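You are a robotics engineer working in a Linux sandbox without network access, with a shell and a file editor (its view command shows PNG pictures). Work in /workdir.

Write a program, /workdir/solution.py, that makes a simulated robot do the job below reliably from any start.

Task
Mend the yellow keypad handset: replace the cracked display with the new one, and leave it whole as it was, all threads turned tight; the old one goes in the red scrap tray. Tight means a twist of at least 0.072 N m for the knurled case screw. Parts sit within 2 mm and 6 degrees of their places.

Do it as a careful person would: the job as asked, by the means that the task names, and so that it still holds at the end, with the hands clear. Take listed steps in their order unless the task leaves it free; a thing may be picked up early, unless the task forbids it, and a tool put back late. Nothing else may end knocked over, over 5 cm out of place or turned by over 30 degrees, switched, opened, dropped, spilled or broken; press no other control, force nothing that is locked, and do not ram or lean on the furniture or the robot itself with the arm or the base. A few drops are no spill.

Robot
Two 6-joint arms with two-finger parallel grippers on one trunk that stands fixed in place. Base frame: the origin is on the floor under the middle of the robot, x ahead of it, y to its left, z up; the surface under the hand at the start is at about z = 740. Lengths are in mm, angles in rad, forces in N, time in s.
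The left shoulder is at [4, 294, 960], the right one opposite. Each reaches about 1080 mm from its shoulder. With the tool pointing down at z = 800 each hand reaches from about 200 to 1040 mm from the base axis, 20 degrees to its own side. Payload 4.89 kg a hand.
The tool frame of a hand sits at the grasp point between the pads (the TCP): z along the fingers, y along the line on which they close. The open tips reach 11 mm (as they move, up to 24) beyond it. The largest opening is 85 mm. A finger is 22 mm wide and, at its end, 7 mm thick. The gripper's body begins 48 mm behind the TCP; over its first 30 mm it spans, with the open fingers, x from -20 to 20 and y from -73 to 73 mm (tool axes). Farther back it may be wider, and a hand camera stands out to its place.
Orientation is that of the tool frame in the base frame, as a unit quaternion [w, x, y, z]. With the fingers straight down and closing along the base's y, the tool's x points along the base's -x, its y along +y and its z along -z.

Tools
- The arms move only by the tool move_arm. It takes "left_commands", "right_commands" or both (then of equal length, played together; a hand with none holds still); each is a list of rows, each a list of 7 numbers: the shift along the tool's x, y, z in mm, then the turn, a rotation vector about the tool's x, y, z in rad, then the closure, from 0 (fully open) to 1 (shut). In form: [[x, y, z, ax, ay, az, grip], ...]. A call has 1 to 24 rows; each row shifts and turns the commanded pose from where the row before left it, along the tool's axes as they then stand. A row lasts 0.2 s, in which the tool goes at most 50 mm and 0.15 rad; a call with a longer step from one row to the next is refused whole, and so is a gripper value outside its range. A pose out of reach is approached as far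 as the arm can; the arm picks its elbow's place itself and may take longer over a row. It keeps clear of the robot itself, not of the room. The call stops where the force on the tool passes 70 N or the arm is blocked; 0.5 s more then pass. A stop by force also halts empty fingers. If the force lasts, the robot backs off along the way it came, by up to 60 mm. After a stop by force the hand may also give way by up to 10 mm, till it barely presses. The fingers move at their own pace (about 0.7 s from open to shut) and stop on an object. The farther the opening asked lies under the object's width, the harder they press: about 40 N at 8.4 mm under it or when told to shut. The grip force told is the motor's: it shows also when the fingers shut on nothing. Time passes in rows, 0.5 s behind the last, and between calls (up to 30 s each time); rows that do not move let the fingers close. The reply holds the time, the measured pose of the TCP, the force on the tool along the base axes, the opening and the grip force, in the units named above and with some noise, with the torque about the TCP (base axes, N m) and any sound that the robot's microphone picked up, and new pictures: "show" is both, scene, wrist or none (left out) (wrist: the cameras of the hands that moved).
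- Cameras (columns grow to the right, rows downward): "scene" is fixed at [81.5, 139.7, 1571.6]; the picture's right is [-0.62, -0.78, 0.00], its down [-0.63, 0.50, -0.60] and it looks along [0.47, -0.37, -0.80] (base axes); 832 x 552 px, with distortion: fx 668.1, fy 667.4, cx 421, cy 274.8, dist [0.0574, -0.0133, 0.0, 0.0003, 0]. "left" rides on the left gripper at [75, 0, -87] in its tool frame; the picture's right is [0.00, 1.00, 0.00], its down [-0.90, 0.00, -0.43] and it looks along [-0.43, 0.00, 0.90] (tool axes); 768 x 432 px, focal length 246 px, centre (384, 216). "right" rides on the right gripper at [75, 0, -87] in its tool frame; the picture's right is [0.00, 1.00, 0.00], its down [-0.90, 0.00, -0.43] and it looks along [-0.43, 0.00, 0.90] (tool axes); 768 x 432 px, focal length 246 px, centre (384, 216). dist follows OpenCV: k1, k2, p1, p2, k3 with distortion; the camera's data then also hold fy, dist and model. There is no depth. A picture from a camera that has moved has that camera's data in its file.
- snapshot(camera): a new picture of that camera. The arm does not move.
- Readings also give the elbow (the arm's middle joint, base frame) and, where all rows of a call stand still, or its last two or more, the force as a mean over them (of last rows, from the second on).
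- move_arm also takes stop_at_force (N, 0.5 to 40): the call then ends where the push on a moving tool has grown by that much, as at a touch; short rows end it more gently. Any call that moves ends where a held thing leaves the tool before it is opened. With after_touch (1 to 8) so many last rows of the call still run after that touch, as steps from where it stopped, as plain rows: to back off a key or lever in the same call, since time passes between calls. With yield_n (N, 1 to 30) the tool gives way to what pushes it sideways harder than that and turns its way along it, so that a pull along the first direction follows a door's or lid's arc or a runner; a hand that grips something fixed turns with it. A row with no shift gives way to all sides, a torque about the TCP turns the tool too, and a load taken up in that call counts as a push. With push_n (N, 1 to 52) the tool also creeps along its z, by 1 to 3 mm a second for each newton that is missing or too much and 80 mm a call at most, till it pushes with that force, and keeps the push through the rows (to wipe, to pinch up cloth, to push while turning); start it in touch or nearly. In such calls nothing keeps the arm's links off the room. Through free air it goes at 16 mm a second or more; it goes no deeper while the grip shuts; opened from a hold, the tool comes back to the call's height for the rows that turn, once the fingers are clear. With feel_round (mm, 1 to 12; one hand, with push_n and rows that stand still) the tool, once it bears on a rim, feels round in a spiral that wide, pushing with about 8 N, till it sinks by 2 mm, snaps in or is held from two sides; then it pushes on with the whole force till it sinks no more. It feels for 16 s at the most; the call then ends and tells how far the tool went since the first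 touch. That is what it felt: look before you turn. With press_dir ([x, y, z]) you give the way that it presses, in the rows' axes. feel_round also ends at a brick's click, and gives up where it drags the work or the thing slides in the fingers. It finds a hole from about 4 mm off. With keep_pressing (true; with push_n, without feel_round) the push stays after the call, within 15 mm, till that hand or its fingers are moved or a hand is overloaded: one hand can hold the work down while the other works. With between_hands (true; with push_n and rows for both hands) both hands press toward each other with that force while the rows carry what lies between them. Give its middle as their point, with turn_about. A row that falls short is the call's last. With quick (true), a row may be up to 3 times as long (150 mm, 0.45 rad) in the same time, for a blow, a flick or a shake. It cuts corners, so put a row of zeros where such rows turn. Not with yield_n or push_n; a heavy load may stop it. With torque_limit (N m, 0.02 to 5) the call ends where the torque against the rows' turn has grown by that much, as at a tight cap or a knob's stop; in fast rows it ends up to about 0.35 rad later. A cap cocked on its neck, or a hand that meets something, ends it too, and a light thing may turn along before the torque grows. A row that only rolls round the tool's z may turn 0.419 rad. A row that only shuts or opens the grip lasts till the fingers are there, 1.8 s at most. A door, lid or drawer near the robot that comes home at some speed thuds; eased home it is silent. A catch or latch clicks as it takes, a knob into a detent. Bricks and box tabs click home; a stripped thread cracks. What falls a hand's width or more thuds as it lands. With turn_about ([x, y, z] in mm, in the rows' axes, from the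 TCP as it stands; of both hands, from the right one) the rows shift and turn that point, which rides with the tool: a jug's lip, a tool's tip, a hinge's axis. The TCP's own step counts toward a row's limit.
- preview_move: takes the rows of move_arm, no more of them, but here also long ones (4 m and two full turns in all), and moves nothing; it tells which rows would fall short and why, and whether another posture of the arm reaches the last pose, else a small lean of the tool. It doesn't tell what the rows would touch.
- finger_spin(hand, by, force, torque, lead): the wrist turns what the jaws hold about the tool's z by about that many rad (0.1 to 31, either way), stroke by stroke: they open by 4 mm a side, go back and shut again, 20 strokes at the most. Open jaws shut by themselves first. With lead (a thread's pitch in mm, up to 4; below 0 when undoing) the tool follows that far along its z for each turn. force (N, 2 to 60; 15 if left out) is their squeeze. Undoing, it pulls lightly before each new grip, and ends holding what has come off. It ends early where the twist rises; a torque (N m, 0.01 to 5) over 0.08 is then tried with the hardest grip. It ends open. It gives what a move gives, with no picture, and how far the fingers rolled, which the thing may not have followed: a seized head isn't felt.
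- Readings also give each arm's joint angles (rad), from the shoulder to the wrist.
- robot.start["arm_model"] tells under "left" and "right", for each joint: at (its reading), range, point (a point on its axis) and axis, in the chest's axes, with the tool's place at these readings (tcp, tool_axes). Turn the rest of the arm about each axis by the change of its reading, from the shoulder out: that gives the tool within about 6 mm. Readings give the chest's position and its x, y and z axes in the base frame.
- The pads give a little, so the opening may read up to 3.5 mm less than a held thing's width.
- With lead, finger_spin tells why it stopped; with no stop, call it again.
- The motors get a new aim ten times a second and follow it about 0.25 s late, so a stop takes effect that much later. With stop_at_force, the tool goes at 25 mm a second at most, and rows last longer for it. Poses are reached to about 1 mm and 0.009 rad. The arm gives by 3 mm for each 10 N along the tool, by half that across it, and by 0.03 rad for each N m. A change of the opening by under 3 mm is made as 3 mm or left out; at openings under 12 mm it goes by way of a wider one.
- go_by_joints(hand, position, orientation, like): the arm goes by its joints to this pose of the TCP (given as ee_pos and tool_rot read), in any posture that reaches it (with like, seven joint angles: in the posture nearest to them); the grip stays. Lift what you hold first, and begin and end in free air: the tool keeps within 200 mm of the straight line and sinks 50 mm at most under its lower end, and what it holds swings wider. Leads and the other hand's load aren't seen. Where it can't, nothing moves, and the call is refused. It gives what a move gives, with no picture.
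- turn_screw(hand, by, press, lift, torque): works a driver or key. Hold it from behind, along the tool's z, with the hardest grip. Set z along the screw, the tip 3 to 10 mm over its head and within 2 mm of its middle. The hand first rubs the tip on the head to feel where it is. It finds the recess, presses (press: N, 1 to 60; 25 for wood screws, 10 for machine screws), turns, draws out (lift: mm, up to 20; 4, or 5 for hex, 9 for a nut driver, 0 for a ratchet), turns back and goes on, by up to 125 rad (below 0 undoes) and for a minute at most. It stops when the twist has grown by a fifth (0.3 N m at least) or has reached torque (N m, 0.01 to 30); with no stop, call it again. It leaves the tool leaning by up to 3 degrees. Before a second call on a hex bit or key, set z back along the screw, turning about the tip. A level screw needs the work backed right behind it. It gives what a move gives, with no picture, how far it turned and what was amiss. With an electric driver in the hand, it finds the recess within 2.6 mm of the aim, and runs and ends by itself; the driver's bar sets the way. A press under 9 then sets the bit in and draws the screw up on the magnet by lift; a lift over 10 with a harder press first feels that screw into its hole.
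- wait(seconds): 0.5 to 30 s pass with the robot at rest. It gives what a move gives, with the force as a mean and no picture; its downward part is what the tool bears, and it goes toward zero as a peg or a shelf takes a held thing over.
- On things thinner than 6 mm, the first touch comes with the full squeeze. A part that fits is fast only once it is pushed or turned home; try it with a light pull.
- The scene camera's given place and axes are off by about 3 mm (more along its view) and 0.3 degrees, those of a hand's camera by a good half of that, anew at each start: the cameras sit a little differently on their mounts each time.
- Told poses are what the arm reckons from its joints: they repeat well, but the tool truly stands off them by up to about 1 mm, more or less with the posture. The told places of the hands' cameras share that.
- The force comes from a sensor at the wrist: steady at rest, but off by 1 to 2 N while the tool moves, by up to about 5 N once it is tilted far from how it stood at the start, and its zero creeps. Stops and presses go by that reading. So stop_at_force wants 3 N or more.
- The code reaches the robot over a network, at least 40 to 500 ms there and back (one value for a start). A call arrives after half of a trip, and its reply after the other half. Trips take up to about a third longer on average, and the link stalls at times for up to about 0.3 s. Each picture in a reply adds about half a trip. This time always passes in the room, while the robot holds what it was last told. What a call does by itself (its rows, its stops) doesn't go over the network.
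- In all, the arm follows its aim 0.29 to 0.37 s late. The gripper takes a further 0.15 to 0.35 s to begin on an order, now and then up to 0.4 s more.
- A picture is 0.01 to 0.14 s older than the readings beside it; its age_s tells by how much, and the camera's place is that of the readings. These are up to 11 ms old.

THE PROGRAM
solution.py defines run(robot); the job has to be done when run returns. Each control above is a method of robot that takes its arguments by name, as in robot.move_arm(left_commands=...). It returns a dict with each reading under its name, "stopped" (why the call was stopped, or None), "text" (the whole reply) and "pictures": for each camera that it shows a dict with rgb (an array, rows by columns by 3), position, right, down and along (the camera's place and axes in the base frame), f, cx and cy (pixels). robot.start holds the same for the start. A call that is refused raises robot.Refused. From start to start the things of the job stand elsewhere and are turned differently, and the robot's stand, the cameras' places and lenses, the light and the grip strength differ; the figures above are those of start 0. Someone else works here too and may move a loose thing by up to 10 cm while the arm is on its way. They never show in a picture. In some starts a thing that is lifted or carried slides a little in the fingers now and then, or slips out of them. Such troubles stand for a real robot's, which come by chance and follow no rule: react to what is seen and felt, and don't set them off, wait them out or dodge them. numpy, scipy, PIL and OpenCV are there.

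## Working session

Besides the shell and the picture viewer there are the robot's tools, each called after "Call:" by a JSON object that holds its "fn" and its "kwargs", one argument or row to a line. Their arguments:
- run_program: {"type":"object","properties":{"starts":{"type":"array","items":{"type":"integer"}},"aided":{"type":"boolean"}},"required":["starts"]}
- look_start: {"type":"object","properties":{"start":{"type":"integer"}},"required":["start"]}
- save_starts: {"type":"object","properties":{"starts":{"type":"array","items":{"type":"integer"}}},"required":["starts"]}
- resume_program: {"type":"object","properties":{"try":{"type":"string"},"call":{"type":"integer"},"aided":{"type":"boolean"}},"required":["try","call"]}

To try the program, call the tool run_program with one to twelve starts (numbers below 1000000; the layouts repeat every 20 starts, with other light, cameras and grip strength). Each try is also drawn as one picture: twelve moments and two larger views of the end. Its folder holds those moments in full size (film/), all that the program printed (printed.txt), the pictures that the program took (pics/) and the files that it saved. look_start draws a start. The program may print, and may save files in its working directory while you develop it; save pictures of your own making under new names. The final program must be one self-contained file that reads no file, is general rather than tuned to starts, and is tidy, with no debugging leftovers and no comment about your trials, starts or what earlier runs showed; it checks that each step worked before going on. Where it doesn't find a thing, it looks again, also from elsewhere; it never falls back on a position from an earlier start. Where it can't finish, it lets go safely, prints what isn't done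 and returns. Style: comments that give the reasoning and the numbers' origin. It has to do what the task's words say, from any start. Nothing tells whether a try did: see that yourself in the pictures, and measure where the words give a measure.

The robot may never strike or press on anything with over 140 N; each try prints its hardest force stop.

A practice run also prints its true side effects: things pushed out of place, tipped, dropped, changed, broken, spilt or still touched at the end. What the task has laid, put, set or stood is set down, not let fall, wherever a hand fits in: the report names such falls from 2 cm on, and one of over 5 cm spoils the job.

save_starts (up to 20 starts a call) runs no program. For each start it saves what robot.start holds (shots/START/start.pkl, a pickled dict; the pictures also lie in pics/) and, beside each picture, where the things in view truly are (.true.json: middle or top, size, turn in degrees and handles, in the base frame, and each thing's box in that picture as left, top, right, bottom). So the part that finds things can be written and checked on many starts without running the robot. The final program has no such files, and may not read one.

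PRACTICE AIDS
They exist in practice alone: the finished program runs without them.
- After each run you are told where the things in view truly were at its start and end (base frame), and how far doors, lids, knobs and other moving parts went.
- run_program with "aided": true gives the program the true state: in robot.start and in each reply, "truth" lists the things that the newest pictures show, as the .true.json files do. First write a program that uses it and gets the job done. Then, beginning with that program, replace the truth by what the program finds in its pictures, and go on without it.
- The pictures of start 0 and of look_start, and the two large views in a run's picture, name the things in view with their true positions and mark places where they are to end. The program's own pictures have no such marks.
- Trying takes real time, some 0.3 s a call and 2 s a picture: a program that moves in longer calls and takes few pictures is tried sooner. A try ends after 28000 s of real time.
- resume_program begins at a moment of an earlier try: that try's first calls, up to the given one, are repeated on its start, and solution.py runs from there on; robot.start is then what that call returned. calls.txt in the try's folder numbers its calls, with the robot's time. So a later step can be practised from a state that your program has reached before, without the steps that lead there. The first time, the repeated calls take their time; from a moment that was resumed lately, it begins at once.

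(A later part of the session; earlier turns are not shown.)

View /tmp/e.png

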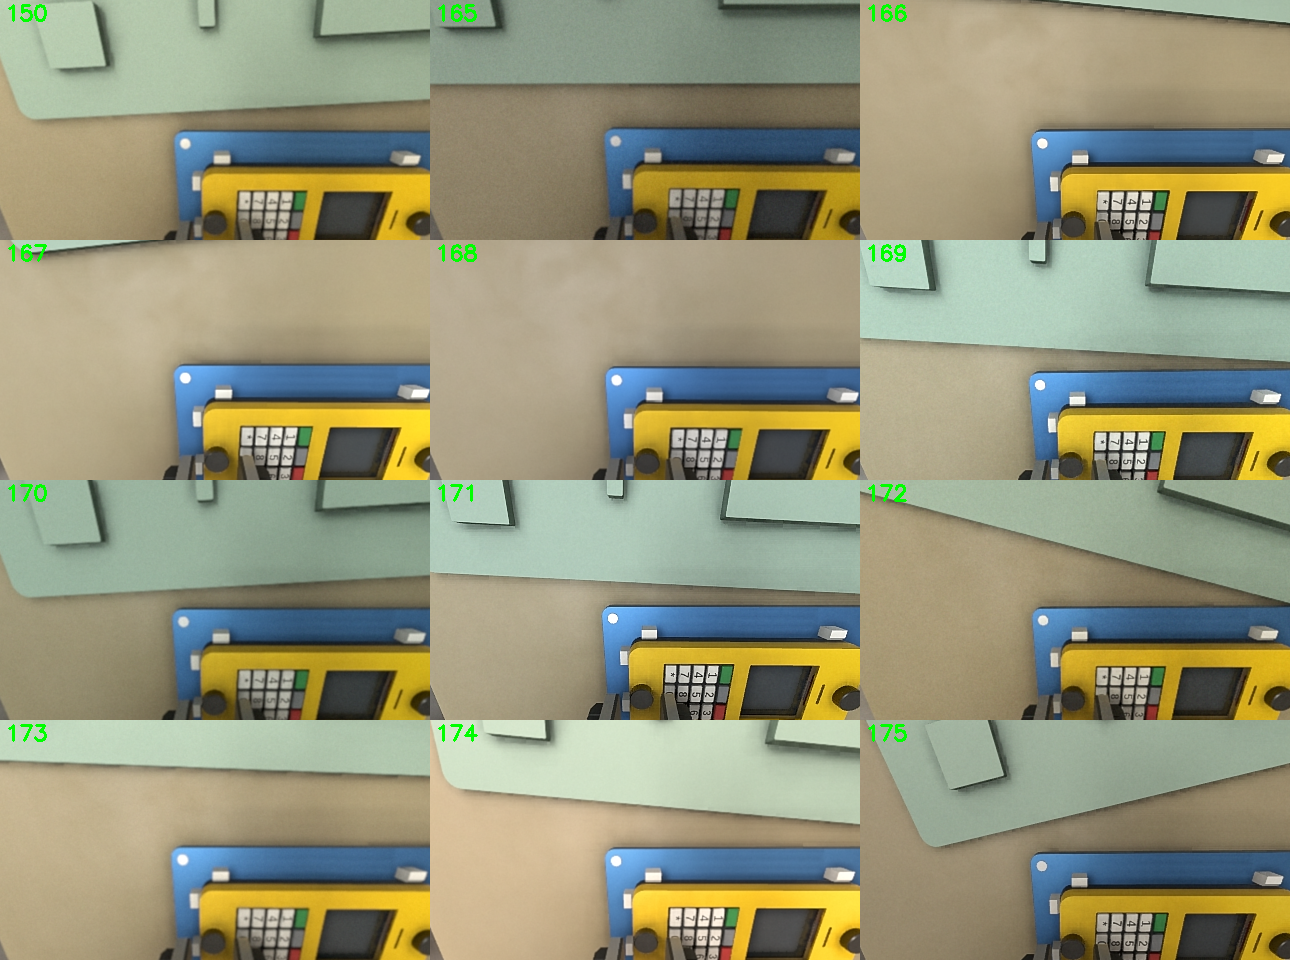

